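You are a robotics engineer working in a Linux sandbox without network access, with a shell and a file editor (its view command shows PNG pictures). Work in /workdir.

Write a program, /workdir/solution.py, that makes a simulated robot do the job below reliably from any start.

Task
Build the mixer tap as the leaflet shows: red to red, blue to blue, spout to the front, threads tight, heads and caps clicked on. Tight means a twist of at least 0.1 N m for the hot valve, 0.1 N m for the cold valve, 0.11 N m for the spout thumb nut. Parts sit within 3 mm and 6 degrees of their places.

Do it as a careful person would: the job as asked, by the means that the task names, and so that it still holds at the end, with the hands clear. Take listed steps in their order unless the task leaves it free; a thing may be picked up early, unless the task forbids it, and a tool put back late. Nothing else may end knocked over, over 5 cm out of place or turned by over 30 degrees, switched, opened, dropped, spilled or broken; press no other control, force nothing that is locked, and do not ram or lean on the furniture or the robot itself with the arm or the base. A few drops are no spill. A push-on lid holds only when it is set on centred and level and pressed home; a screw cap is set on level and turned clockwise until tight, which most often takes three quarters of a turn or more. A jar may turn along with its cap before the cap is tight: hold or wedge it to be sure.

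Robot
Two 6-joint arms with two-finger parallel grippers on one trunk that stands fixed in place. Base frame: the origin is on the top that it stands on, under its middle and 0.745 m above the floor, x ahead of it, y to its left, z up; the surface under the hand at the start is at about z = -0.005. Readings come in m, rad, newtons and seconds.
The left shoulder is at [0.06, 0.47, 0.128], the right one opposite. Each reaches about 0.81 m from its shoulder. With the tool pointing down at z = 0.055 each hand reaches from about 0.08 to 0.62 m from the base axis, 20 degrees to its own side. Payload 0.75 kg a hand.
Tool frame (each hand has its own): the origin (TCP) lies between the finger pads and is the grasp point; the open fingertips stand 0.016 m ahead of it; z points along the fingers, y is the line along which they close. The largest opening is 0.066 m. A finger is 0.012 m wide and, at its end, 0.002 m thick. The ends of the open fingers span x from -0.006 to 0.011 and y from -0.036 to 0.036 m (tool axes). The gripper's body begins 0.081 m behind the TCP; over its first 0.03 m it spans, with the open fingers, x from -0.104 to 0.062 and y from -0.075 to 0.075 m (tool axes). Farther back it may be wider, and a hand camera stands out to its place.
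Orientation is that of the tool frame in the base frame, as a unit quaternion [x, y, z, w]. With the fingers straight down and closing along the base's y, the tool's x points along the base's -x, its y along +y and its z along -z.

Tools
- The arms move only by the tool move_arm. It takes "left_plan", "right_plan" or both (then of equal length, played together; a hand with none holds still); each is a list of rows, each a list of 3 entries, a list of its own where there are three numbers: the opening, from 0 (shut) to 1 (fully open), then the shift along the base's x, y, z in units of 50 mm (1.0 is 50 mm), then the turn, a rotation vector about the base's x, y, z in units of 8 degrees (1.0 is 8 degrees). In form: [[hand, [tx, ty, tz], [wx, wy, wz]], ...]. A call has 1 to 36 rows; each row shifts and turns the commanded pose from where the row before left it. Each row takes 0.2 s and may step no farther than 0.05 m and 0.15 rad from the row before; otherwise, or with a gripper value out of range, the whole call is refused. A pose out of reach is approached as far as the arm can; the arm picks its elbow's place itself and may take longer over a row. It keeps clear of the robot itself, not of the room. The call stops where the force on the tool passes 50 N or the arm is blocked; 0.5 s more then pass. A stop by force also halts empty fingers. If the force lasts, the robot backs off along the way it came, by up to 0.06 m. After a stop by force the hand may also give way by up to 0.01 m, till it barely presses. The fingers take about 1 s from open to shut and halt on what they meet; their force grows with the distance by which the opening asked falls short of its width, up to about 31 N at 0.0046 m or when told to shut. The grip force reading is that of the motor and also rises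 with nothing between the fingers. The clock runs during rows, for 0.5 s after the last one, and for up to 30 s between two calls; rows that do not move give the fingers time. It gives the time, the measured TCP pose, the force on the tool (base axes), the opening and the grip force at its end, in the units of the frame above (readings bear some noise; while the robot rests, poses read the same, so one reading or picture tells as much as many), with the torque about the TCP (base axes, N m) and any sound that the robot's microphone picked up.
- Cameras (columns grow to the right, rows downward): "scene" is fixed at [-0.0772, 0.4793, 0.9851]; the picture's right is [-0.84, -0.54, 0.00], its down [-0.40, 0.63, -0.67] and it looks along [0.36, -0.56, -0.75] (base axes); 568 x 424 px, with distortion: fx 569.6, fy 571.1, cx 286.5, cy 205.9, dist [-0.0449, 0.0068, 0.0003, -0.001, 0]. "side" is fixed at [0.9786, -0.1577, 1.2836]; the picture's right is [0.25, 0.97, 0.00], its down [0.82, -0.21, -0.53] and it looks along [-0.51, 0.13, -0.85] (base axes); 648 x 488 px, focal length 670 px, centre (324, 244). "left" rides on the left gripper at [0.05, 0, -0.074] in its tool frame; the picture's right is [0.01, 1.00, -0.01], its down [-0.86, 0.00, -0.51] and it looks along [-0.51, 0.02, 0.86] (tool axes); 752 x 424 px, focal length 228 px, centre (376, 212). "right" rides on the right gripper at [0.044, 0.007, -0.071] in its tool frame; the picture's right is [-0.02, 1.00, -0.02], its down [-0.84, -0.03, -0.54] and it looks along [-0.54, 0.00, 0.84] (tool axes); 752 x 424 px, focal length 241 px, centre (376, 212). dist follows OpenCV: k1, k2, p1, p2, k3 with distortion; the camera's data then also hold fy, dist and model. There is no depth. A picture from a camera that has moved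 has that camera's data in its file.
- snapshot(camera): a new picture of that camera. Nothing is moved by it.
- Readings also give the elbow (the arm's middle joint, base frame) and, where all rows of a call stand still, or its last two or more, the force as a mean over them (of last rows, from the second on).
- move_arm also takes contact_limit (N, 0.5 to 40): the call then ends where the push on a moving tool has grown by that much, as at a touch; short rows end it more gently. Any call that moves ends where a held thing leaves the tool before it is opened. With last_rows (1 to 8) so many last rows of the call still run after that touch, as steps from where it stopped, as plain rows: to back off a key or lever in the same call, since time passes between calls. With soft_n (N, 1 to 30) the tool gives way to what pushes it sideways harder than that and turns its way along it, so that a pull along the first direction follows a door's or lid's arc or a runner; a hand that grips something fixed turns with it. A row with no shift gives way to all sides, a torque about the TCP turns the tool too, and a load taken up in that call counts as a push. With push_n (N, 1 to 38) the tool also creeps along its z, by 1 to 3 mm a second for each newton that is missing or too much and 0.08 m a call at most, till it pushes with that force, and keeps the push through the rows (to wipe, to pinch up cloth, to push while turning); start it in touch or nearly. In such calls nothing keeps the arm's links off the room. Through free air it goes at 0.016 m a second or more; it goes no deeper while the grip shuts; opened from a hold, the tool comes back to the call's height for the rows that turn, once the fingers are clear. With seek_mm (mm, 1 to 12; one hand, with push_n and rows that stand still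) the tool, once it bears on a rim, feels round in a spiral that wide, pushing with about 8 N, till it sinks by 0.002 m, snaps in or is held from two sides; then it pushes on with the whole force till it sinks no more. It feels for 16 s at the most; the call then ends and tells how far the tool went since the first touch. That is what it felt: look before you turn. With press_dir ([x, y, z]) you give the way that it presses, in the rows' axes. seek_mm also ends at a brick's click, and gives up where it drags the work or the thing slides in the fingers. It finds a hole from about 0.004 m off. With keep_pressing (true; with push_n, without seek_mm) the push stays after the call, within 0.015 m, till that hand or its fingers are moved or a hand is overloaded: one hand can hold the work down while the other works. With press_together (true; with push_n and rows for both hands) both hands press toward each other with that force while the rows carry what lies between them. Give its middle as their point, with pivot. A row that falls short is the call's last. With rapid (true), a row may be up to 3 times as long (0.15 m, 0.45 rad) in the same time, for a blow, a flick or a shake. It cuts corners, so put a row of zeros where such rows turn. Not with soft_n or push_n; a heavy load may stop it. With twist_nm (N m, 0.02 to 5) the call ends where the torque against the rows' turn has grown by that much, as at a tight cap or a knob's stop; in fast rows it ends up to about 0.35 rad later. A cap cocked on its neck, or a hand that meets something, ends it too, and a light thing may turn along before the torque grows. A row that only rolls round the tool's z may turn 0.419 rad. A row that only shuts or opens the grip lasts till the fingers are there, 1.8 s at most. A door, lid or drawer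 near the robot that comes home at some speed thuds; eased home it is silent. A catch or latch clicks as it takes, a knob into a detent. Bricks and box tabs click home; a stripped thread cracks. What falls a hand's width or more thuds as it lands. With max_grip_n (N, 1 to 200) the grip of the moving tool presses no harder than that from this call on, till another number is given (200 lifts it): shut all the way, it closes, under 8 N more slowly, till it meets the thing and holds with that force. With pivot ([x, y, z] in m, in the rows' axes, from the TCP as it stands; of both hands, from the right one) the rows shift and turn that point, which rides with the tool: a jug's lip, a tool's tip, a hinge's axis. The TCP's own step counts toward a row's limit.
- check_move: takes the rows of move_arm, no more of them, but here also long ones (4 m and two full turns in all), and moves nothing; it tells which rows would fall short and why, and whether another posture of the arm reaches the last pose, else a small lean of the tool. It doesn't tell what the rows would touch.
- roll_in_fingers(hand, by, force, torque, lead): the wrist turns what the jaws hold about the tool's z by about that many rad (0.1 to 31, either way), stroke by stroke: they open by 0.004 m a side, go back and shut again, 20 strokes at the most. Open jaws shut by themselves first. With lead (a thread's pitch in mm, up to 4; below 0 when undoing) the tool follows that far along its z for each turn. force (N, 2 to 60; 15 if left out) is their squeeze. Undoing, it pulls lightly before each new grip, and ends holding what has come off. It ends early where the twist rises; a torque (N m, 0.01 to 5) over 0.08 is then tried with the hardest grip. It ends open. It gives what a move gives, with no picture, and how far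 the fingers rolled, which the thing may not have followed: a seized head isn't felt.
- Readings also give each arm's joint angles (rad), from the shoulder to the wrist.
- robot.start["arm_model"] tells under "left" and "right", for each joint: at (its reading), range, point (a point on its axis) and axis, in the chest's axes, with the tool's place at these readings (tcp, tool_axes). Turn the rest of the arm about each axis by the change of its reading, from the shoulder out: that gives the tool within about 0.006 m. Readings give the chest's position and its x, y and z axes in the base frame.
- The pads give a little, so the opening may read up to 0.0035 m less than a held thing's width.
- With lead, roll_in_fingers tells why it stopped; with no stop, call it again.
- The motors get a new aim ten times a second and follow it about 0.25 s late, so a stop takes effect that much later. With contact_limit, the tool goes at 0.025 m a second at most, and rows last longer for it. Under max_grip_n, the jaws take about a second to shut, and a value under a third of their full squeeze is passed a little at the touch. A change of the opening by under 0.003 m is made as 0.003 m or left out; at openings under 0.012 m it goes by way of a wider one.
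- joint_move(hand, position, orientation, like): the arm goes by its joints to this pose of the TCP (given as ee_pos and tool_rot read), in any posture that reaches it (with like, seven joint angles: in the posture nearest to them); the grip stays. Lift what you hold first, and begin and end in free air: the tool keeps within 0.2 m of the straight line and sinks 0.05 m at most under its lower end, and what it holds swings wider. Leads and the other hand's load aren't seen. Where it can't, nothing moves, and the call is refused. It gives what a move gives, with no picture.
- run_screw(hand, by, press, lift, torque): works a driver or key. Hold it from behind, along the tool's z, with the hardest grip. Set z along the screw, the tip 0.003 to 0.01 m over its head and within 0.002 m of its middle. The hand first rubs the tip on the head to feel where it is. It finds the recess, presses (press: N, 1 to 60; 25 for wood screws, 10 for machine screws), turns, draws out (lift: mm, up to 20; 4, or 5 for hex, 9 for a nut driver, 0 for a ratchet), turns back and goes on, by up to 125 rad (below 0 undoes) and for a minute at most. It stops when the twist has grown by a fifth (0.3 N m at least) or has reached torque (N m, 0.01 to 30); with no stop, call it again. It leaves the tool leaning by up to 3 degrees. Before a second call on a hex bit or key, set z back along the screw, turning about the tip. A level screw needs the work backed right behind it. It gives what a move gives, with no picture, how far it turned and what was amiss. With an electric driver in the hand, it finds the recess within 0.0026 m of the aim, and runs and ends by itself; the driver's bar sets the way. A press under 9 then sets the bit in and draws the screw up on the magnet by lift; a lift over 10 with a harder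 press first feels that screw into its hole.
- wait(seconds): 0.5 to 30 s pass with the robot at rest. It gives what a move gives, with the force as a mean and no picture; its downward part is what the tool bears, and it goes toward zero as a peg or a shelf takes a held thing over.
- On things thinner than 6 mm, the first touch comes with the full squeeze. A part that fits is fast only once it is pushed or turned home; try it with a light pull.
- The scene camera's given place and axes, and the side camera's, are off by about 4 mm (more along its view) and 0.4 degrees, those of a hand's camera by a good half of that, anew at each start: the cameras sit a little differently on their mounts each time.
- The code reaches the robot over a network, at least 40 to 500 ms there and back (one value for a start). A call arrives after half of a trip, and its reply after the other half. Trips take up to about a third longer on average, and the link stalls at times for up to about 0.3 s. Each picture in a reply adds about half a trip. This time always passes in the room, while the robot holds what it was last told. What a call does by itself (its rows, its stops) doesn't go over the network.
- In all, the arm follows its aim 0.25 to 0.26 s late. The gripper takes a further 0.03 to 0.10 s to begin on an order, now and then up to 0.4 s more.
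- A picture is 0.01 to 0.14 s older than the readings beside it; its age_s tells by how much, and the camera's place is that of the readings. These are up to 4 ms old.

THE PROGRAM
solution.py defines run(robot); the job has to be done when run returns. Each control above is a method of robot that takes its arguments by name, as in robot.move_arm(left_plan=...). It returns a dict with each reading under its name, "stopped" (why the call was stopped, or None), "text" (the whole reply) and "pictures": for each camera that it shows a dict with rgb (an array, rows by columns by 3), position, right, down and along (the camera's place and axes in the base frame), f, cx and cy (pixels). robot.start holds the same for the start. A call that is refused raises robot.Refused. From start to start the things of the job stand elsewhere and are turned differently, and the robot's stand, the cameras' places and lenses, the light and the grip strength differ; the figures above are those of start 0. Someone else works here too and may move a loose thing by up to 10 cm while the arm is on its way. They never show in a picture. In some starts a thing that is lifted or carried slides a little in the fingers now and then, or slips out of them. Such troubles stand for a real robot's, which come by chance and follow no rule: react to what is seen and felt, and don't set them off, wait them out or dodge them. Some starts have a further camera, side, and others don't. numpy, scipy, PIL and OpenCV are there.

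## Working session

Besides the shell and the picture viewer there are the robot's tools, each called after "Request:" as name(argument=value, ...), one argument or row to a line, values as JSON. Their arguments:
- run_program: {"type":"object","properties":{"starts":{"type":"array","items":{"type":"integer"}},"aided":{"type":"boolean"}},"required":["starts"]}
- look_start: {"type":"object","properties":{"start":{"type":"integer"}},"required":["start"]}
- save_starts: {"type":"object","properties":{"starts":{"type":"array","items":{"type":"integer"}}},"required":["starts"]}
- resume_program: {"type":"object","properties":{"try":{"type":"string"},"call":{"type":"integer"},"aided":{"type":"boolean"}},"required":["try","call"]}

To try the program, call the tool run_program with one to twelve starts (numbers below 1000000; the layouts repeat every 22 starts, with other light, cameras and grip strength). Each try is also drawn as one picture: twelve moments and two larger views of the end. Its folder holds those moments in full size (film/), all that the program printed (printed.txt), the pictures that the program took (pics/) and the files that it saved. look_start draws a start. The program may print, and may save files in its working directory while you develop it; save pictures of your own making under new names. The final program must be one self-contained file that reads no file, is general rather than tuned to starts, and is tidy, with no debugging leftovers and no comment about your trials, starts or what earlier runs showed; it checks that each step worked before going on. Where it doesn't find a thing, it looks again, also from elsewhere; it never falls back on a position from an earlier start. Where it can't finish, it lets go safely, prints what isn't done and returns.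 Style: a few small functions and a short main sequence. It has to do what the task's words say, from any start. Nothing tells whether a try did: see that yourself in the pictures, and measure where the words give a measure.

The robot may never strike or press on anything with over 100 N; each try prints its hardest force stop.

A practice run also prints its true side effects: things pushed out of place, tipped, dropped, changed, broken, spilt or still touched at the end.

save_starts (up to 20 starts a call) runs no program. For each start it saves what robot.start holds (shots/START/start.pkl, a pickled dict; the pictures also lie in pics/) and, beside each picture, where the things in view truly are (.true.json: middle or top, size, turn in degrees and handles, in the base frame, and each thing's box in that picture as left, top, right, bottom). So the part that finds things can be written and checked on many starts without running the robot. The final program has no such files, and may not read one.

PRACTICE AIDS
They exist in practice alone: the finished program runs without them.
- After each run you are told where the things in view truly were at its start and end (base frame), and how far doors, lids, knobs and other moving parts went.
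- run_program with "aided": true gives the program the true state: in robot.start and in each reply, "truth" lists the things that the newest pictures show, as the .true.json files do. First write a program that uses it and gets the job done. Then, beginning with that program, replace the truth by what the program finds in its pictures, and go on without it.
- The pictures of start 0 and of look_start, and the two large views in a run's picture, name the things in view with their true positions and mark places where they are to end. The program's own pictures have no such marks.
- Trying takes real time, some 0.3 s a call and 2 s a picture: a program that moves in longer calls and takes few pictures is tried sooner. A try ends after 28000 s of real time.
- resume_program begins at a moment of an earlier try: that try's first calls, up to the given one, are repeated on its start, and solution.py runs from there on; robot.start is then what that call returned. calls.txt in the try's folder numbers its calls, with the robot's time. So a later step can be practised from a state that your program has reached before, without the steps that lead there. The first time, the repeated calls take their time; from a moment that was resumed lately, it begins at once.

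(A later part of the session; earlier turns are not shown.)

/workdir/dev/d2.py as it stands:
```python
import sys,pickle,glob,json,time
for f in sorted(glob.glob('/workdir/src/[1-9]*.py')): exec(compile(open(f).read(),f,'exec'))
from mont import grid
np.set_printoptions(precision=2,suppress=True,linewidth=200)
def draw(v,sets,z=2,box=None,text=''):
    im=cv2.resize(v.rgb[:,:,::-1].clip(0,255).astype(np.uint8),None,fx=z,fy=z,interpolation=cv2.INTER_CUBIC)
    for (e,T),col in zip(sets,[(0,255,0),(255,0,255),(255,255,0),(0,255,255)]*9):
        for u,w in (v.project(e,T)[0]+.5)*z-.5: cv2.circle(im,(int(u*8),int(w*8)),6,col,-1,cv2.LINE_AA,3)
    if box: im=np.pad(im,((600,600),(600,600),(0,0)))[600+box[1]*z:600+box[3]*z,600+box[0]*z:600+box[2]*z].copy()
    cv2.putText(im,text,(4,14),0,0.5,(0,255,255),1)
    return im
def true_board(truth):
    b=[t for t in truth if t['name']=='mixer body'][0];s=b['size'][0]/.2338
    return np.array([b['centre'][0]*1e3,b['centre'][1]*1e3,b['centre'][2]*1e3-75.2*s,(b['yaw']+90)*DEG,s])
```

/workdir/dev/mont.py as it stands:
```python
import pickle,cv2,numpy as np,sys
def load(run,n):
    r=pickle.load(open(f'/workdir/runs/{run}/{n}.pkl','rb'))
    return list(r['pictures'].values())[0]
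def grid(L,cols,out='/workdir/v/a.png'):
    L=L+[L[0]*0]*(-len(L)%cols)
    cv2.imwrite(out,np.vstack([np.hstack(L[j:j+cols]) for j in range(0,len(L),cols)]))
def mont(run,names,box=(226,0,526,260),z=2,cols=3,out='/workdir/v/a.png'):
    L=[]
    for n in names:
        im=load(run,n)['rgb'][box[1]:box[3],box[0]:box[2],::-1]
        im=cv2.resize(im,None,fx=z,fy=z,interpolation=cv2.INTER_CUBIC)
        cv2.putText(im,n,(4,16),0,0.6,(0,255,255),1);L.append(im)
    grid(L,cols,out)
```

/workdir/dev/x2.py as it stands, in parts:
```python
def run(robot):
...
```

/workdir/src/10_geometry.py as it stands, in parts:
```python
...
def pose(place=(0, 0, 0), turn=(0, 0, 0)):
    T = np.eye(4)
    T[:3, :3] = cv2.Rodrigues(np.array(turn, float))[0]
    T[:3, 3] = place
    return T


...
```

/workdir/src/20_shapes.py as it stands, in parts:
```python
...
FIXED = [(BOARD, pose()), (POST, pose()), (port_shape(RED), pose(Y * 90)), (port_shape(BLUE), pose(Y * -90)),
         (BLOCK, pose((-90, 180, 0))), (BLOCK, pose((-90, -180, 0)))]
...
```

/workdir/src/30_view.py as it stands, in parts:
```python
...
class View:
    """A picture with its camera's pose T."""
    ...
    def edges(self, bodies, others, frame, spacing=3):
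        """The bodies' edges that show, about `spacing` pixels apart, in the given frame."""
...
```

```bash
cd /workdir && cat $(ls -d runs/*_start8 | tail -1)/log.txt | cut -c12-
```

```text
 vflush3 (-0.8 -1.8 1.8) (0.7 -1.4 3.1) (1.7 -1.3 3.4) (1.0 -1.6 3.5) (1.3 -1.2 4.0) (1.5 -1.3 4.1) (1.7 -1.2 4.4) (1.4 -1.2 4.4) (2.2 -1.3 4.5)
      q sd [0.4 0.7 2.  0.2 2.2 2.2] net [ 1.3  2.4  5.9 -0.4  6.7  7. ]
 vflush6 (-1.2 -1.5 1.9) (1.5 -1.0 4.2) (1.0 -1.0 4.4) (1.2 -0.9 4.4) (1.2 -1.0 4.4) (1.4 -0.9 4.6) (1.4 -1.0 4.6) (1.2 -1.0 4.6) (1.3 -0.9 4.6)
      q sd [0.1 0.8 1.8 0.9 1.8 0.9] net [-0.1  2.6  5.7  3.   4.8  3. ]
 q4v (-0.7 -1.3 1.7) (0.9 -1.1 3.7) (1.5 -1.2 4.7) (3.7 -1.1 6.1) (3.9 -1.1 6.1) (3.8 -1.1 6.1) (3.8 -1.1 6.1) (5.5 -1.7 6.1) (6.1 -1.3 6.0) (6.1 -1.3 6.0) (6.8 -1.1 5.9) (6.7 -1.2 5.9) (6.6 -1.2 5.9) (6.5 -1.2 6.0) (8.9 -0.5 6.3)
      q sd [0.6 1.4 2.8 1.1 9.5 2.4] net [ 1.1  3.2 12.   1.6 29.9  7. ]
 q3v (-0.7 -1.7 2.0) (0.9 -1.0 3.5) (2.0 -0.6 4.4) (1.6 -0.6 4.4) (1.6 0.8 4.4) (0.8 0.9 4.6) (1.5 0.6 4.3) (1.7 2.3 4.5) (1.8 2.2 4.5) (1.4 2.3 5.8) (2.2 3.9 5.8) (2.1 4.0 5.8) (1.3 4.3 5.9) (2.1 4.4 5.9) (2.5 5.7 5.8)
      q sd [0.6 2.3 1.  9.5 2.8 2. ] net [ 2.   6.9  3.8 31.  10.6  9. ]
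 yv (-0.8 -1.4 1.8) (1.0 -1.1 2.8) (1.0 -1.1 3.0) (0.8 -0.8 3.0) (0.8 -0.6 3.0) (0.4 -0.1 3.0) (0.3 0.2 3.1) (0.4 0.5 3.2) (1.2 0.8 3.3) (1.1 1.5 3.3) (1.1 1.5 3.4) (1.3 2.5 3.3) (0.4 2.4 3.8) (0.9 3.4 4.0) (1.8 4.1 4.2)
      q sd [4.  0.9 0.7 0.6 2.  4.7] net [12.3  3.4  3.5  2.1  7.6 17. ]
 xv10 (-0.9 -1.8 2.5) (1.6 -0.7 3.4) (1.0 -0.8 3.3) (2.1 -0.6 4.6) (2.8 -0.9 6.0) (3.0 -0.9 5.5) (0.7 -0.7 3.1) (1.1 -0.9 4.3) (1.3 -0.9 4.1) (1.5 -0.9 4.1) (1.4 -0.7 3.1) (-0.6 -0.6 1.6) (-1.5 -0.5 2.6) (-1.9 -0.5 3.0) (-3.0 -0.3 2.8) (-3.6 -0.3 2.7) (-3.4 -0.7 3.9)
      q sd [0.4 5.5 9.4 1.2 4.3 1.7] net [ -0.   17.  -18.7   5.   12.8   6. ]
 xv20 (-0.2 -1.7 2.2) (1.3 -1.5 3.6) (1.2 -1.5 4.1) (2.0 -1.1 5.4) (1.9 -1.1 4.3) (1.6 -0.7 5.2) (0.9 -0.8 4.9) (-0.2 -0.9 3.3) (-0.7 -0.9 2.9) (-0.6 -1.2 2.4) (-0.3 -1.2 2.8) (-1.1 -1.0 2.5) (-1.1 -1.0 2.6) (-2.5 -0.9 1.9) (-3.8 -0.8 1.6) (-3.3 -1.0 3.1) (-4.3 -0.3 3.9)
      q sd [ 0.8  6.  10.2  0.2  4.9  2.9] net [  3.6  22.  -24.6  -0.2  13.   13. ]
 spiral (-0.5 -1.4 1.7) (3.1 -0.4 7.2) (3.9 0.6 8.3) (4.5 1.8 9.4) (4.7 2.2 9.6) (4.8 2.0 9.4) (4.2 1.2 8.6) (3.7 0.5 8.3) (3.5 0.6 8.3) (2.6 -0.1 8.3) (2.3 -1.1 8.1) (0.8 -1.1 8.1) (0.4 -2.1 8.1)
      q sd [3.3 3.8 7.2 0.3 1.7 3.6] net [-1.7 13.8  2.8  0.1  1.9  2. ]
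 END real 110 s, cpu 1 s
```

```bash
cd /workdir/dev && cat >> d2.py <<'EOF'
def loadv(run,n):
    if not run.startswith('/'): run=sorted(glob.glob(f'/workdir/runs/*{run}'))[-1]
    d=pickle.load(open(f'{run}/v{n:03d}.pkl','rb'));pic=d['pic'];pic['rgb']=cv2.imdecode(pic['rgb'],1)[:,:,::-1]
    v=View(pic,d['T']);v.clear=np.unpackbits(d['clear'])[:v.clear.size].reshape(v.clear.shape);v.d=d;v.located=d['located'];v.n=n;return v
EOF
python - <<'EOF'
from d2 import *
L=[]
for n in (1,2,3,4,8,9,10,11):
    v=loadv('013_start13',n);im=draw(v,[(v.edges(FIXED,[],pose(),5),pose())],1,None,str(n));im[cv2.Canny(v.clear*255,1,1)>0]=(255,0,255);L.append(im[:290])
grid(L,2)
EOF
```

```text
(no output)
```

View /workdir/v/a.png

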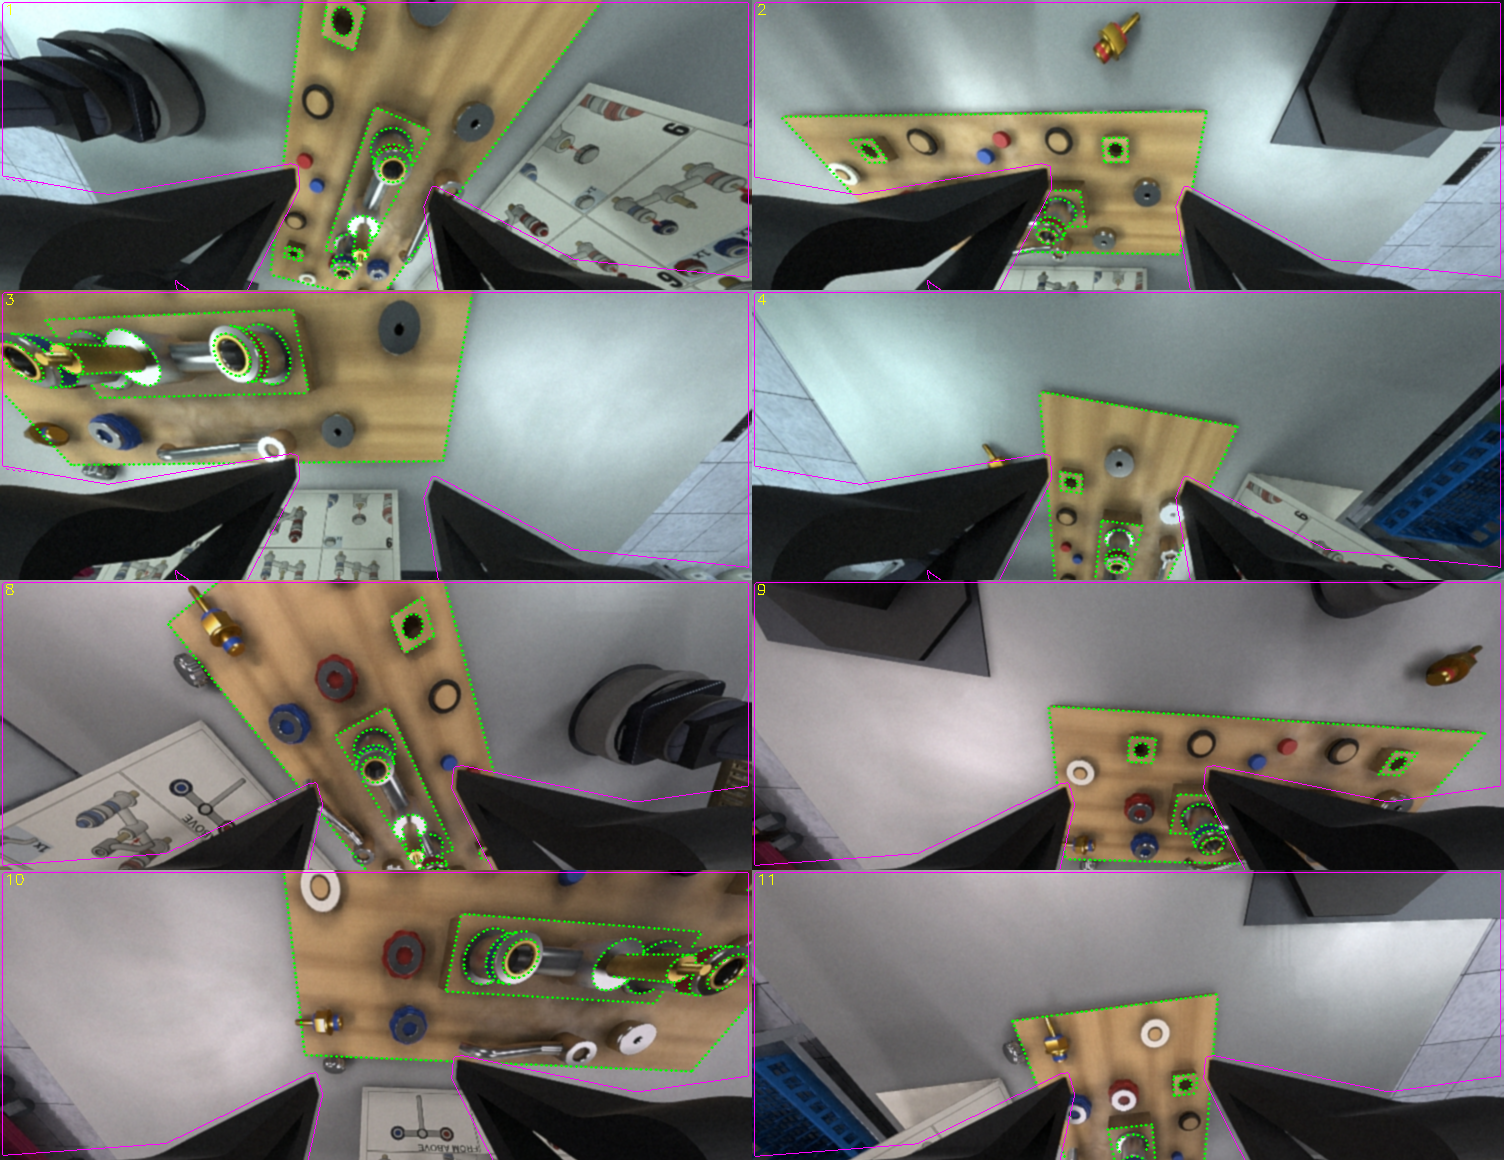

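```bash
cd /workdir && ls && cat mk.sh && cat src/10_geometry.py src/20_shapes.py
```

```text
__pycache__
dev
mk.sh
pics
runs
shots
solution.py
src
start0
v
#!/bin/sh
# mk.sh [experiment] : builds solution.py with the practice hooks
cd /workdir; cat src/[1-9]*.py $1 dev/debug.py > solution.py; python -m py_compile solution.py
"""Builds the mixer tap in the leaflet's order.

Lengths are in mm. The work is planned in the board's frame (origin on its top, x away from the
robot) at the kit's nominal size; every hand picture ties the soft arms to that frame anew.
"""
from dataclasses import dataclass, field
from itertools import product

import cv2
import numpy as np
from numpy.linalg import inv, norm
from scipy.spatial.transform import Rotation

DEG = np.pi / 180
X, Y, Z = np.eye(3)
RANDOM = np.random.default_rng(0)


class Trouble(Exception):
    """A step did not work."""


# ---------------------------------------------------------------- poses

def pose(place=(0, 0, 0), turn=(0, 0, 0)):
    T = np.eye(4)
    T[:3, :3] = cv2.Rodrigues(np.array(turn, float))[0]
    T[:3, 3] = place
    return T


def spin(axis, angle):
    return pose(turn=axis * angle)


def apply(T, points):
    shift = T[:3, 3] if T.ndim == 2 else T[:, None, :3, 3]
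    return points @ np.swapaxes(T[..., :3, :3], -1, -2) + shift


def twist(T):
    return np.r_[T[:3, 3], Rotation.from_matrix(T[:3, :3]).as_rotvec()]


def poses_of(twists):
    T = np.tile(np.eye(4), (len(twists), 1, 1))
    T[:, :3, :3], T[:, :3, 3] = Rotation.from_rotvec(twists[:, 3:]).as_matrix(), twists[:, :3]
    return T


def slopes(function, x):
    """How the pose function(x) shifts and turns in its own frame with each entry of x."""
    back = inv(function(x))
    return np.array([twist(back @ function(x + step)) for step in np.eye(len(x)) * 1e-5]).T / 1e-5


def doubt(T, shifts, turns):
    """The covariance of the pose T in its own frame, from mm and degrees along the outer frame's axes."""
    axes = np.kron(np.eye(2), T[:3, :3])
    return axes.T @ np.diag(np.r_[shifts, np.radians(turns)] ** 2) @ axes


def lean(T):
    return np.arccos(np.clip(T[2, 2], -1, 1))


def heading(T):
    return np.arctan2(T[1, 0] - T[0, 1], T[0, 0] + T[1, 1])


def wrap(angle, period=2 * np.pi):
    return (angle + period / 2) % period - period / 2


def kalman(x, P, H, surprise, information):
    gain = P @ H.T @ information @ inv(np.eye(len(H)) + H @ P @ H.T @ information)
    P = P - gain @ H @ P
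    return x + gain @ surprise, (P + P.T) / 2


# ---------------------------------------------------------------- shapes

# How the log of red, green and blue differs between the inside and the outside of an edge.
ANY, WARM, COOL = (0, 0, 0), (1, 0, -1), (-1, 0, 1)
RED, BLUE, GOLD, DARK = (0.8, -0.8, 0), (-0.6, 0, 0.6), (0, 1.2, -1.2), (-0.2, -0.2, -0.2)
RING = np.array([(np.cos(angle), np.sin(angle), 0) for angle in np.arange(0, 360, 4) * DEG])


@dataclass
class Shape:
    solids: list = field(default_factory=list)  # cylinders: radius, foot, top, cue of the outline or None
    rims: list = field(default_factory=list)    # circles: radius, height, cue[, inside lies below (1) or above (-1)]
    boxes: list = field(default_factory=list)   # lowest corner, highest corner, cue of the top's edge or None
    lines: list = field(default_factory=list)   # start, end, way to the outside, cue


def port_shape(colour):
    return Shape([(25, 34, 40.5, None), (19, 40, 94.3, None), (19.15, 78.6, 90, colour), (13.7, 94, 97.2, None)],
                 [(24.8, 40.6, ANY), (19.15, 78.6, colour, -1), (19.15, 90, colour, 1), (13.7, 97.1, GOLD)])


def valve_shape(colour):
    return Shape([(7.5, 0, 2, None), (9.2, 1.5, 14, GOLD), (9.5, 2.3, 8.2, colour), (16.2, 14, 17, GOLD),
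                  (13.5, 17, 30.5, GOLD), (11.5, 30.5, 33, colour), (3.7, 33, 59, GOLD)],
                 [(8, 0, GOLD, -1), (9.5, 2.3, colour, -1), (9.5, 8.2, colour, 1), (16.2, 14, ANY),
                  (11.5, 33, colour, 1), (3, 59.5, GOLD, 1)])


def head_shape(colour):
    return Shape([(23, 0, 20, colour), (21, 20, 26, None), (18, 26, 32, None)], [(18, 32, ANY), (8.2, 32, colour)])


def cap_shape(colour):
    return Shape([(7, 0, 4, None), (11, 4, 14, colour)], [(10, 15, colour), (11, 4, colour)])


def finger_shape(opening):
    """The outline of both fingers, in the frame of their tips."""
    lines = [((15.1, 18.2, -37.1), (8, 2.95, -2), (1, 0.3, 0.3)), ((6, 0.25, 0.1), (-0.5, 0.25, 0), (0, -1, 0.3)),
             ((-3.4, 0.55, -3), (-15.9, 4, -37.1), (-0.3, -1, 0))]
    return Shape(lines=[((a + Y * opening / 2) * side, (b + Y * opening / 2) * side, np.multiply(out, side), DARK)
                        for a, b, out in lines for side in ((1, 1, 1), (1, -1, 1))])


BOARD = Shape(boxes=[((-135, -300, -12), (135, 300, 0), WARM), ((-35, -125, 0), (35, 125, 34), ANY),
                     ((-10, -90, 56), (10, 90, 80), None)])
BLOCK = Shape(rims=[(10.3, 18.2, DARK)], boxes=[((-17, -17, 0), (17, 17, 18.2), ANY)])
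POST = Shape([(19.5, 48, 89.6, None), (8.4, 89.6, 134, GOLD), (3, 134, 146, None)], [(19.4, 89.6, ANY), (8.4, 134, ANY)])
SEAL = Shape([(18.8, 0, 4, None)], [(18.8, 4, DARK), (18.8, 0, DARK)])
BEARING = Shape([(19.1, 0, 5, None)], [(19.1, 5, ANY), (9.9, 5, ANY), (19.1, 0, ANY)])
SHROUD = Shape([(21.5, 0, 22, None)], [(21.5, 22, ANY), (4.7, 22, ANY)])
NUT = Shape([(16.5, 0, 14, None), (14.5, 14, 18, None)], [(14, 18, ANY)])
SPOUT = Shape([(18.2, 0, 39, None)], [(18.2, 39, ANY), (9.3, 39, ANY)], [((-155, -9, 10), (-19, 9, 65), None)])
ROOM = Shape(boxes=[((-2000, -2000, -200), (2000, 2000, -12), None)]
             + [((165 + 0.68 * z, -225, -12), (370, 225, z), None) for z in range(0, 270, 20)])
MAST = Shape([(50, 0, 55, None), (38, 55, 115, None), (18, 115, 400, None)])
PEDESTAL = Shape([(65, 0, 85, None), (50, 85, 170, None)], boxes=[((-200, -102, -20), (102, 102, 5), None)])
FIXED = [(BOARD, pose()), (POST, pose()), (port_shape(RED), pose(Y * 90)), (port_shape(BLUE), pose(Y * -90)),
         (BLOCK, pose((-90, 180, 0))), (BLOCK, pose((-90, -180, 0)))]


def contour(shape, eye):
    """Rows of point, step along the edge, way to the outside and cue, in the shape's frame."""
    lines, rows = list(shape.lines), []
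    for radius, height, cue, *side in shape.rims:
        rows.append((RING * radius + Z * height, RING[:, [1, 0, 2]] * (-1, 1, 0) * radius * 4 * DEG,
                     Z * side[0] if side else RING, cue))
    for (radius, foot, top, cue), side in product(shape.solids, (-1, 1)):
        if cue and norm(eye[:2]) > radius:
            way = spin(Z, np.arctan2(eye[1], eye[0]) + side * np.arccos(radius / norm(eye[:2])))[:3, 0]
            lines.append((way * radius + Z * foot, way * radius + Z * top, way, cue))
    for (x, y, _), (far_x, far_y, top), cue in shape.boxes:
        if cue:
            corners = np.array([(x, y, top), (far_x, y, top), (far_x, far_y, top), (x, far_y, top)])
            lines += zip(corners, np.roll(corners, 1, 0), (-X, -Y, X, Y), [cue] * 4)
    for start, end, outside, cue in lines:
        count = int(norm(np.subtract(end, start)) / 1.5) + 1
        step = np.subtract(end, start) / count
        rows.append((start + (np.arange(count)[:, None] + 0.5) * step, step, outside, cue))
    return np.vstack([np.hstack(np.broadcast_arrays(*row)) for row in rows])


def hidden(points, eye, bodies):
    """Which points lie behind one of the bodies (pairs of shape and pose)."""
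    behind = np.zeros(len(points), bool)
    for shape, T in bodies:
        start = apply(inv(T), points)
        ray = apply(inv(T), eye) - start + 1e-9
        nearest = -(start[:, :2] * ray[:, :2]).sum(1) / (ray[:, :2] ** 2).sum(1)
        for radius, foot, top, _ in shape.solids:
            first, last = np.sort(np.clip((np.array([[foot + 0.2], [top - 0.2]]) - start[:, 2]) / ray[:, 2], 0, 1), 0)
            passing = start[:, :2] + np.clip(nearest, first, last)[:, None] * ray[:, :2]
            behind |= (last > first) & (norm(passing, axis=1) < radius - 0.3)
        for low, high, _ in shape.boxes:
            first, last = np.sort([(np.add(low, 0.3) - start) / ray, (np.add(high, -0.3) - start) / ray], 0)
            behind |= last.min(1).clip(0, 1) > first.max(1).clip(0, 1)
    return behind


def distance(points, bodies):
    """How far each point lies from the nearest of the bodies; below zero inside one."""
    nearest = np.full(points.shape[:-1], np.inf)
    for shape, T in bodies:
        local = apply(inv(T), points)
        out, up = np.hypot(local[..., 0], local[..., 1]), local[..., 2]
        gaps = [np.stack([out - radius, np.maximum(foot - up, up - top)]) for radius, foot, top, _ in shape.solids]
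        gaps += [np.moveaxis(np.maximum(low - local, local - high), -1, 0) for low, high, _ in shape.boxes]
        for gap in gaps:
            nearest = np.minimum(nearest, np.sqrt((gap.clip(0) ** 2).sum(0)) + np.minimum(gap.max(0), 0))
    return nearest


def skin(shape):
    """Points that span the shape."""
    rings = [RING[::6] * radius + Z * height for radius, foot, top, _ in shape.solids for height in (foot, top)]
    return np.vstack(rings + [list(product(*zip(low, high))) for low, high, _ in shape.boxes])


def floor(points):
    """The height of the board or the table under each point."""
    return np.where((np.abs(points[..., :2]) < (135, 300)).all(-1), 0, -12)


def resting(shape, T):
    points = apply(T, skin(shape))
    return pose(Z * (floor(points) - points[:, 2]).max()) @ T
```

```bash
cd /workdir && cat src/30_view.py src/40_arm.py
```

```text
# ---------------------------------------------------------------- pictures

def camera_pose(picture):
    axes = np.array([picture[name] for name in ("right", "down", "along")]).T
    return pose(np.array(picture["position"]) * 1000, Rotation.from_matrix(axes).as_rotvec())


class View:
    """A picture with its camera's pose T."""

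    def __init__(self, picture, T):
        self.T = T
        self.focal = np.array([picture["f"], picture.get("fy", picture["f"])])
        self.centre = np.array([picture["cx"], picture["cy"]]) - 0.5
        self.bend = picture.get("dist", (0, 0))
        self.rgb = cv2.GaussianBlur(picture["rgb"].astype(np.float32), (0, 0), 0.8)
        self.log = np.log(self.rgb + 24)
        self.clear = np.pad(np.ones(np.array(self.rgb.shape[:2]) - 6, np.uint8), 3)
        self.gradients = {}

    def pixels(self, local):
        flat = local[..., :2] / np.maximum(local[..., 2:], 1)
        if self.bend[0]:
            r2 = np.minimum((flat ** 2).sum(-1, keepdims=True), 1)
            flat = flat * (1 + self.bend[0] * r2 + self.bend[1] * r2 ** 2)
        return np.clip(flat * self.focal + self.centre, -9e3, 9e3)

    def at(self, image, uv):
        u, v = np.moveaxis(np.rint(uv).astype(int), -1, 0)
        return image[v.clip(0, image.shape[0] - 1), u.clip(0, image.shape[1] - 1)]

    def sample(self, image, points):
        return self.at(image, self.pixels(apply(inv(self.T), points)))

    def cover(self, local):
        """Marks what lies behind the hull of these points (camera frame) as hidden."""
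        cv2.fillConvexPoly(self.clear, cv2.convexHull(self.pixels(local).round().astype(np.int32)), 0)

    def project(self, edges, T):
        """Pixels, outward normals and lengths of the edges of a thing at pose (or poses) T."""
        T = inv(self.T) @ T
        uv, ahead, outside = (self.pixels(apply(T, edges[:, :3] + step)) for step in (0, edges[:, 3:6], edges[:, 6:9]))
        length = norm(ahead - uv, axis=-1) + 1e-9
        normal = (ahead - uv)[..., ::-1] * (1, -1) / length[..., None]
        return uv, normal * np.sign((normal * (outside - uv)).sum(-1, keepdims=True)), length

    def edges(self, bodies, others, frame, spacing=3):
        """The bodies' edges that show, about `spacing` pixels apart, in the given frame."""
        rows, eye = [], self.T[:3, 3]
        for shape, T in bodies:
            local, M = contour(shape, apply(inv(T), eye)), inv(frame) @ T
            rows.append(np.c_[apply(M, local[:, :3]), local[:, 3:6] @ M[:3, :3].T, local[:, 6:9] @ M[:3, :3].T, local[:, 9:]])
        rows = np.vstack(rows)
        uv, _, length = self.project(rows, frame)
        rows = rows[(self.at(self.clear, uv) > 0) & (np.diff(np.cumsum(length) // spacing, prepend=0) > 0)]
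        return rows[~hidden(apply(frame, rows[:, :3]), eye, [*bodies, *others])]

    def scores(self, edges, poses, blur):
        """For each of some like poses, how well the picture bears out the edges: 0 for not at all, at most 1."""
        if blur not in self.gradients:
            soft = cv2.GaussianBlur(self.log, (0, 0), blur) * np.hypot(blur, 1) / 10
            self.gradients[blur] = np.dstack([cv2.Sobel(soft, -1, k, 1 - k) * self.clear[..., None] for k in (1, 0)])
        result, cue = [], edges[:, 9:].astype(np.float32)
        nu, nv = self.project(edges, poses[len(poses) // 2])[1].astype(np.float32).T[..., None]
        for batch in np.array_split(inv(self.T) @ poses, len(poses) * len(edges) // 100000 + 1):
            du, dv = np.split(self.at(self.gradients[blur], self.pixels(apply(batch, edges[:, :3]))), 2, -1)
            across, along = du * nu + dv * nv, du * nv - dv * nu
            power, stray, tint = (np.einsum("...i,...i", a, b) for a, b in ((across, across), (along, along), (across, cue)))
            score = np.maximum(power - 3 * stray, 0) / (power + 0.001) * np.where(cue.any(1), np.tanh(-tint / 0.02), 1)
            result.append(score.sum(-1) / max(len(edges), 12))
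        return np.concatenate(result)

    def search(self, edges, T, spread):
        """The pose round T that the picture bears out best."""
        def scatter(count, share):
            return poses_of(RANDOM.multivariate_normal(np.zeros(6), spread, count, "ignore") * share)

        edges, best, share = edges[::len(edges) // 120 + 1], T[None], 1.3
        span = np.median(norm(self.project(edges, T @ scatter(30, 1))[0] - self.project(edges, T)[0], axis=-1))
        while span * share > 1:
            count = int(np.clip(15 * (span * share) ** 2, 400, 8000))
            poses = np.insert(best[RANDOM.integers(len(best), size=count)] @ scatter(count, share), count // 2, best[0], 0)
            best = poses[np.argsort(-self.scores(edges, poses, int(np.clip(span * share / 3, 1, 3))))[:12]]
            share /= 2.2
        return best[0]

    def match(self, edges, T, reach):
        """The nearest strong edge across each modelled one: pixel, normal and weight."""
        uv, normal, _ = self.project(edges, T)
        offsets = np.arange(-reach - 1.5, reach + 1.6, 0.5)
        spots = (uv[:, None] + offsets[:, None] * normal[:, None]).astype(np.float32)
        rgb = cv2.remap(self.rgb, spots, None, cv2.INTER_CUBIC, borderMode=cv2.BORDER_REPLICATE).clip(0) + 24
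        step = norm(rgb[:, 3:-1] - rgb[:, 1:-3], axis=2)
        before, here, after = step[:, :-2], step[:, 1:-1], step[:, 2:]
        change, cue = np.log(rgb[:, :-6] / rgb[:, 6:]), edges[:, None, 9:]
        agree = np.where(cue.any(2), np.tanh((change * cue).sum(2) / 0.06).clip(0), 1)
        strength = np.tanh((norm(change, axis=2) - 0.05) / 0.25).clip(0) * agree * ((here > before) & (here >= after))
        best = np.arange(len(uv)), (strength * here ** 0.25 * np.exp(-(offsets[3:-3] / reach) ** 2)).argmax(1)
        shift = offsets[3:-3] + 0.25 * ((after - before) / np.maximum(2 * here - before - after, 1e-6)).clip(-1, 1)
        return uv + shift[best][:, None] * normal, normal, strength[best]

    def fit(self, edges, T, expected, spread):
        """Pulls the pose T onto the picture: pose, what the picture tells of it, and the share of edges found."""
        points, stiffness = edges[:, :3], inv(spread)
        moves = np.array([np.broadcast_to(a, points.shape) for a in np.eye(3)] + [np.cross(a, points) for a in np.eye(3)])
        for reach in (5, 4, 3, 2, 2):
            found, normal, strength = self.match(edges, T, reach)
            uv = self.pixels(apply(inv(self.T) @ T, points))
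            J = ((self.pixels(apply(inv(self.T) @ T, points + 1e-4 * moves)) - uv) * normal).sum(2).T / 1e-4
            gap, strayed, change = ((found - uv) * normal).sum(1), twist(inv(expected) @ T), np.zeros(6)
            for _ in range(4):
                close = 1 / (1 + ((gap - J @ change) * 3 / reach) ** 2)
                weighted = J.T * strength * close * 0.5
                change = np.linalg.solve(weighted @ J + stiffness, weighted @ gap - stiffness @ strayed)
            T = T @ pose(change[:3], change[3:])
        return T, weighted @ J, np.mean(np.minimum(3 * strength, 1) * close)

    def track(self, bodies, others, T, spread):
        """Where the frame T, which carries the bodies, truly is: as `fit` gives it."""
        edges = self.edges(bodies, others, T)
        if len(edges) >= 15:
            found = self.search(edges, T, spread)
            edges = self.edges([(shape, found @ inv(T) @ place) for shape, place in bodies], others, found)
            if len(edges) >= 15:
                return self.fit(edges, found, T, spread)
        return T, np.zeros((6, 6)), 0.0


# ---------------------------------------------------------------- arms

TIPS = 16.4                 # the tool's frame here lies at the fingertips, this far ahead of the TCP
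UPPER, CRANK, FORE, HAND = np.hypot(60, 300), np.arctan2(60, 300), 300, 200 + TIPS
LOWEST = np.array([-3.0, -1.75, 0.42, -2.9, -1.75, -2.85])
HIGHEST = np.array([3.0, 1.17, 3.0, 2.9, 2.12, 2.85])
PARKED = np.array([0, -0.33, 1.6, 0, 1.87, 0])
DOWN = spin(Y, np.pi)
WIDE = 66
BLADE = np.array([(-3.3, -0.8, 1), (8.7, -0.8, 1), (8.7, 3, 1), (-23, 4.5, -55), (20, 4.5, -55), (20, 27, -55)])
KNUCKLE = np.array([(23, 8, -55), (23, 70, -52), (-25, 5, -70), (19, 70, -76), (-25, 70, -76)])
BODY = np.array([*product(range(-45, 41, 17), (-75, -60, -45, 45, 60, 75), (-97, -115, -135)),
                 *product(np.linspace(-104, 62, 11), (-30, 0, 30), (-97, -135)),
                 *product((40, 62), (-20, 0, 20), (-85,)), *product((-25, 25), (-25, 25), range(-160, -260, -25))])


def forearm(side, q):
    return pose((60, 470 * side, 128), Z * q[0]) @ spin(Y, q[1]) @ pose((60, 0, 300), Y * q[2]) @ pose(Z * FORE)


def fingertips(side, q):
    return forearm(side, q) @ spin(Z, q[3]) @ spin(Y, q[4]) @ pose(Z * HAND, Z * q[5])


def joints(side, T, like):
    """The joint angles for the fingertips' pose T in the base frame, with the wrist's posture nearest to `like`."""
    x, y, z = apply(T, -Z * HAND) - (60, 470 * side, 128)
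    bend = np.arccos(np.clip((x * x + y * y + z * z - UPPER ** 2 - FORE ** 2) / (2 * UPPER * FORE), -1, 1))
    shoulder = np.arctan2(np.hypot(x, y), z) - np.arctan2(FORE * np.sin(bend), UPPER + FORE * np.cos(bend))
    q = [np.arctan2(y, x), shoulder - CRANK, bend + CRANK]
    R = inv(forearm(side, q)) @ T
    roll = like[3] + wrap(np.arctan2(R[1, 2], R[0, 2]) - like[3], np.pi)
    R = spin(Z, -roll) @ R
    return np.array([*q, roll, np.arctan2(R[0, 2], R[2, 2]), like[5] + wrap(np.arctan2(R[1, 0], R[1, 1]) - like[5])])


def gripper(opening):
    """Points on the outside of the fingers and the gripper's body."""
    finger = np.array([(x, opening / 2 + y, -z) for z in (0, 6, 13, 22, 33, 45, 58, 72)
                       for x in np.linspace(-2.3 - 0.3 * z, 7.7 + 0.2 * z, 3) for y in (1 + 0.2 * z, 2.4 + 0.45 * z)])
    return np.vstack([finger, finger * (1, -1, 1), BODY])


def on_board(state, T):
    """A pose in the base frame, given in the board's; the state begins with the board's place, heading and size."""
    T = inv(pose(state[:3], Z * state[3])) @ T
    T[:3, 3] /= state[4]
    return T


class Arm:
    """One arm. Its joints read off by errors that the bench learns, and trail their aim by sag and friction."""
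    OFFSET = np.array([0.02, 0.012, 0.015, 0.04, 0.04, 0.05])
    DRIFT = np.array([0.0015, 0.003, 0.004, 0.003, 0.003, 0.003])
    MOUNT = np.array([1.5, 1.5, 3, 0.004, 0.004, 0.004])
    FRICTION = np.array([0.004, 0.008, 0.008, 0.0025, 0.0025, 0.005])

    def __init__(self, bench, name, side):
        self.bench, self.name, self.side = bench, name, side
        self.offset, self.drift, self.shift = np.arange(18).reshape(3, 6) + (5 if side > 0 else 23)
        self.signs = np.array([-side, 1, 1, -side, 1, -side])
        self.lag = np.r_[0, 0.012, 0.01, 0, 0, 0, self.FRICTION]
        self.lag_spread = np.diag(np.r_[self.FRICTION, self.FRICTION / 2] ** 2)
        self.read(bench.robot.start)
        self.aim, self.seen, self.jaws, self.load, self.mount = self.q, self.q, WIDE, None, None

    def read(self, reply):
        """Takes the joints from a reply; the TCP's place is read more finely than they are."""
        q = np.delete(reply[self.name + "_joint angles"], 2) * self.signs
        miss = apply(inv(fingertips(self.side, q)), np.array(reply[self.name + "_ee_pos"]) * 1000) + Z * TIPS
        self.q = q + np.linalg.pinv(slopes(lambda v: fingertips(self.side, v) @ pose(-Z * TIPS), q)[:3]) @ miss
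        self.opening, self.reply = reply[self.name + "_opening"] * 1000, reply

    def call(self, control, **arguments):
        self.read(getattr(self.bench.robot, control)(**arguments))

    def frame(self, state, q):
        return fingertips(self.side, q + state[self.offset] + state[self.drift])

    def tool(self, q=None):
        return on_board(self.bench.state, self.frame(self.bench.state, self.q if q is None else q))

    def lens(self, state):
        return self.mount @ pose(*state[self.shift].reshape(2, 3))

    def solve(self, T, like=np.zeros(6)):
        state = self.bench.state
        T = pose(state[:3], Z * state[3]) @ pose(T[:3, 3] * (state[4] - 1)) @ T
        return joints(self.side, T, like) - state[self.offset] - state[self.drift]

    def reach(self, T, like):
        """Like `solve`, but the tool leans outward where the arm is too short for it."""
        q = self.solve(T, like)
        for angle in np.arange(1, 60) * DEG:
            if q[2] > LOWEST[2]:
                break
            across = spin(Z, q[0] - self.bench.state[3])[:3, 1]
            q = self.solve(pose(T[:3, 3], -across * angle) @ pose(-T[:3, 3]) @ T, like)
        return np.clip(q, LOWEST - 0.1, HIGHEST + 0.05)

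    def play(self, aims, **options):
        rows, last = [], fingertips(self.side, self.aim) @ pose(-Z * TIPS)
        for aim in aims:
            T = fingertips(self.side, aim) @ pose(-Z * TIPS)
            shift, turn = (T - last)[:3, 3] / 50, twist(T @ inv(last))[3:] / (8 * DEG)
            count = int(max(norm(shift), norm(turn))) + 1
            rows += [[float(self.jaws / WIDE), (shift / count).tolist(), (turn / count).tolist()]] * count
            last = T
        for first in range(0, len(rows), 36):
            self.call("move_arm", **{self.name + "_plan": rows[first:first + 36]}, **options)
        self.aim = aims[-1]

    def steer(self, aims):
        """Plays the aims and ends with a small roll, without which slight turns of the tool are ignored."""
        self.play([*aims[:-1], aims[-1] - np.eye(6)[5] * 0.04, *[aims[-1]] * 3])

    def follow(self, path, learn=True):
        """Leads the joints along a path, making up for their sag and friction."""
        aims, way, before = [], np.zeros(6), self.q
        for last, q in zip([before, *path], path):
            way = np.r_[np.where(np.abs(q - last) > 3e-4, np.sign(q - last), way)[:5], 1]
            aims.append(np.where(way, q - self.lag[:6] + way * self.lag[6:], self.aim))
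        self.steer(aims)
        if learn and np.abs(self.q - path[-1]).max() < 0.04:
            stuck = np.abs(self.q - before) < 5e-4
            self.lag_spread += np.diag(np.r_[self.FRICTION ** 2 * min(0.03 + norm(self.q - before), 1), np.full(6, 1e-8)])
            self.lag, self.lag_spread = kalman(self.lag, self.lag_spread, np.c_[np.eye(6), -np.diag(way)],
                                               self.q - path[-1] - way * stuck * self.FRICTION / 3, np.diag(way ** 2) / 0.002 ** 2)

    def swing(self, q):
        """Goes by the joints through free air, which also makes the aim known again."""
        for aim in np.linspace(self.q, q, int(np.abs(q - self.q).max() / 1.3) + 2)[1:] - self.lag[:6]:
            T = fingertips(self.side, aim) @ pose(-Z * TIPS)
            try:
                self.call("joint_move", hand=self.name, position=(T[:3, 3] / 1000).tolist(),
                          orientation=Rotation.from_matrix(T[:3, :3]).as_quat().tolist(),
                          like=np.insert(aim * self.signs, 2, 0).tolist())
            except self.bench.robot.Refused:
                self.play(np.linspace(self.aim, aim, 16))
            self.aim = aim

    def glide(self, T, step=20, learn=True):
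        """Moves the tool straight to T and slows down at the end."""
        start, path = self.tool(), [self.q]
        change = twist(inv(start) @ T)
        count = int(max(norm(change[:3]) / step, norm(change[3:]) / 0.1)) + 1
        for share in (*np.arange(1, count) / count, 1 - 0.3 / count, 1):
            path.append(self.reach(start @ pose(*change.reshape(2, 3) * share), path[-1]))
        self.follow(path[1:], learn)

    def settle(self, T, within=0.5):
        """Corrects until the tool reads at T. Small misses are left to the shoulder and the wrist, which stick least."""
        for _ in range(10):
            miss = twist(inv(self.tool()) @ T)
            if norm((T - self.tool())[:3, 3] * (1, 1, 0.6)) < within and norm(miss[3:]) < 1.5 * DEG:
                return
            if norm((T - self.tool())[:2, 3]) > 3 or norm(miss[3:5]) > DEG:
                self.follow([self.reach(T, self.q)])
                continue
            J = slopes(self.tool, self.q)[:3]
            effort = np.array([40, 10, 40, 10, 10, 1])
            change = np.linalg.solve(J.T @ J + np.diag(effort ** 2), J.T @ miss[:3])
            self.follow([self.q + change + np.eye(6)[5] * miss[5]])

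    def clearance(self, tools, opening, bodies, load=None):
        points = gripper(opening) / self.bench.state[4]
        if load:
            points = np.vstack([points, apply(load.in_hand, skin(load.shape))])
        return distance(apply(np.array(tools), points), bodies).min()

    def travel(self, q):
        """Goes to these joint angles over whatever stands in the way, and no higher than it must."""
        ends, bodies = [(self.tool(), self.q), (self.tool(q), q)], self.bench.obstacles(self.load)
        for height in range(int(min(260, *(T[2, 3] for T, _ in ends))), 280, 20):
            up, over = (self.reach(pose(Z * max(height - T[2, 3], 0)) @ T, like) for T, like in ends)
            way = np.linspace(up, over, int(np.abs(over - up).max() / 0.04) + 2)
            if self.clearance([self.tool(v) for v in way], self.opening, bodies, self.load) > 20:
                break
        if height > ends[0][0][2, 3]:
            self.glide(self.tool(up))
        self.swing(over)
        self.glide(ends[1][0])

    def grip(self, opening, **options):
        self.jaws = opening
        self.play([self.aim] * 2, **options)

    def look(self):
        """Takes a picture with the hand's camera and learns from it where the hand truly is."""
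        picture = self.bench.robot.snapshot(camera=self.name)["pictures"][self.name]
        view = View(picture, None)
        if self.mount is None:
            self.mount = inv(fingertips(self.side, self.q)) @ camera_pose(picture)
            self.bench.learn(View(picture, None), self.lens, [(finger_shape(WIDE + 0.2), pose())], [])
        miss = twist(inv(fingertips(self.side, self.q) @ self.mount) @ camera_pose(picture)) * (1, 1, 1, 500, 500, 500)
        J = slopes(lambda q: fingertips(self.side, q) @ self.mount, self.q).T * (1, 1, 1, 500, 500, 500)
        self.q = self.q + np.linalg.solve(J @ J.T + 2500 * np.eye(6), J @ miss)
        for hull, side in product((BLADE, KNUCKLE), (1, -1)):
            view.cover(apply(inv(self.lens(self.bench.state)), (hull + Y * self.opening / 2) * (1, side, 1)))
        self.bench.fade(self.drift, self.DRIFT, 0.95 * np.exp(-norm(self.q - self.seen)))
        self.seen = self.q
        view.located = self.bench.learn(view, lambda state: on_board(state, self.frame(state, self.q) @ self.lens(state)),
                                        FIXED, self.bench.loose())
        return view
```

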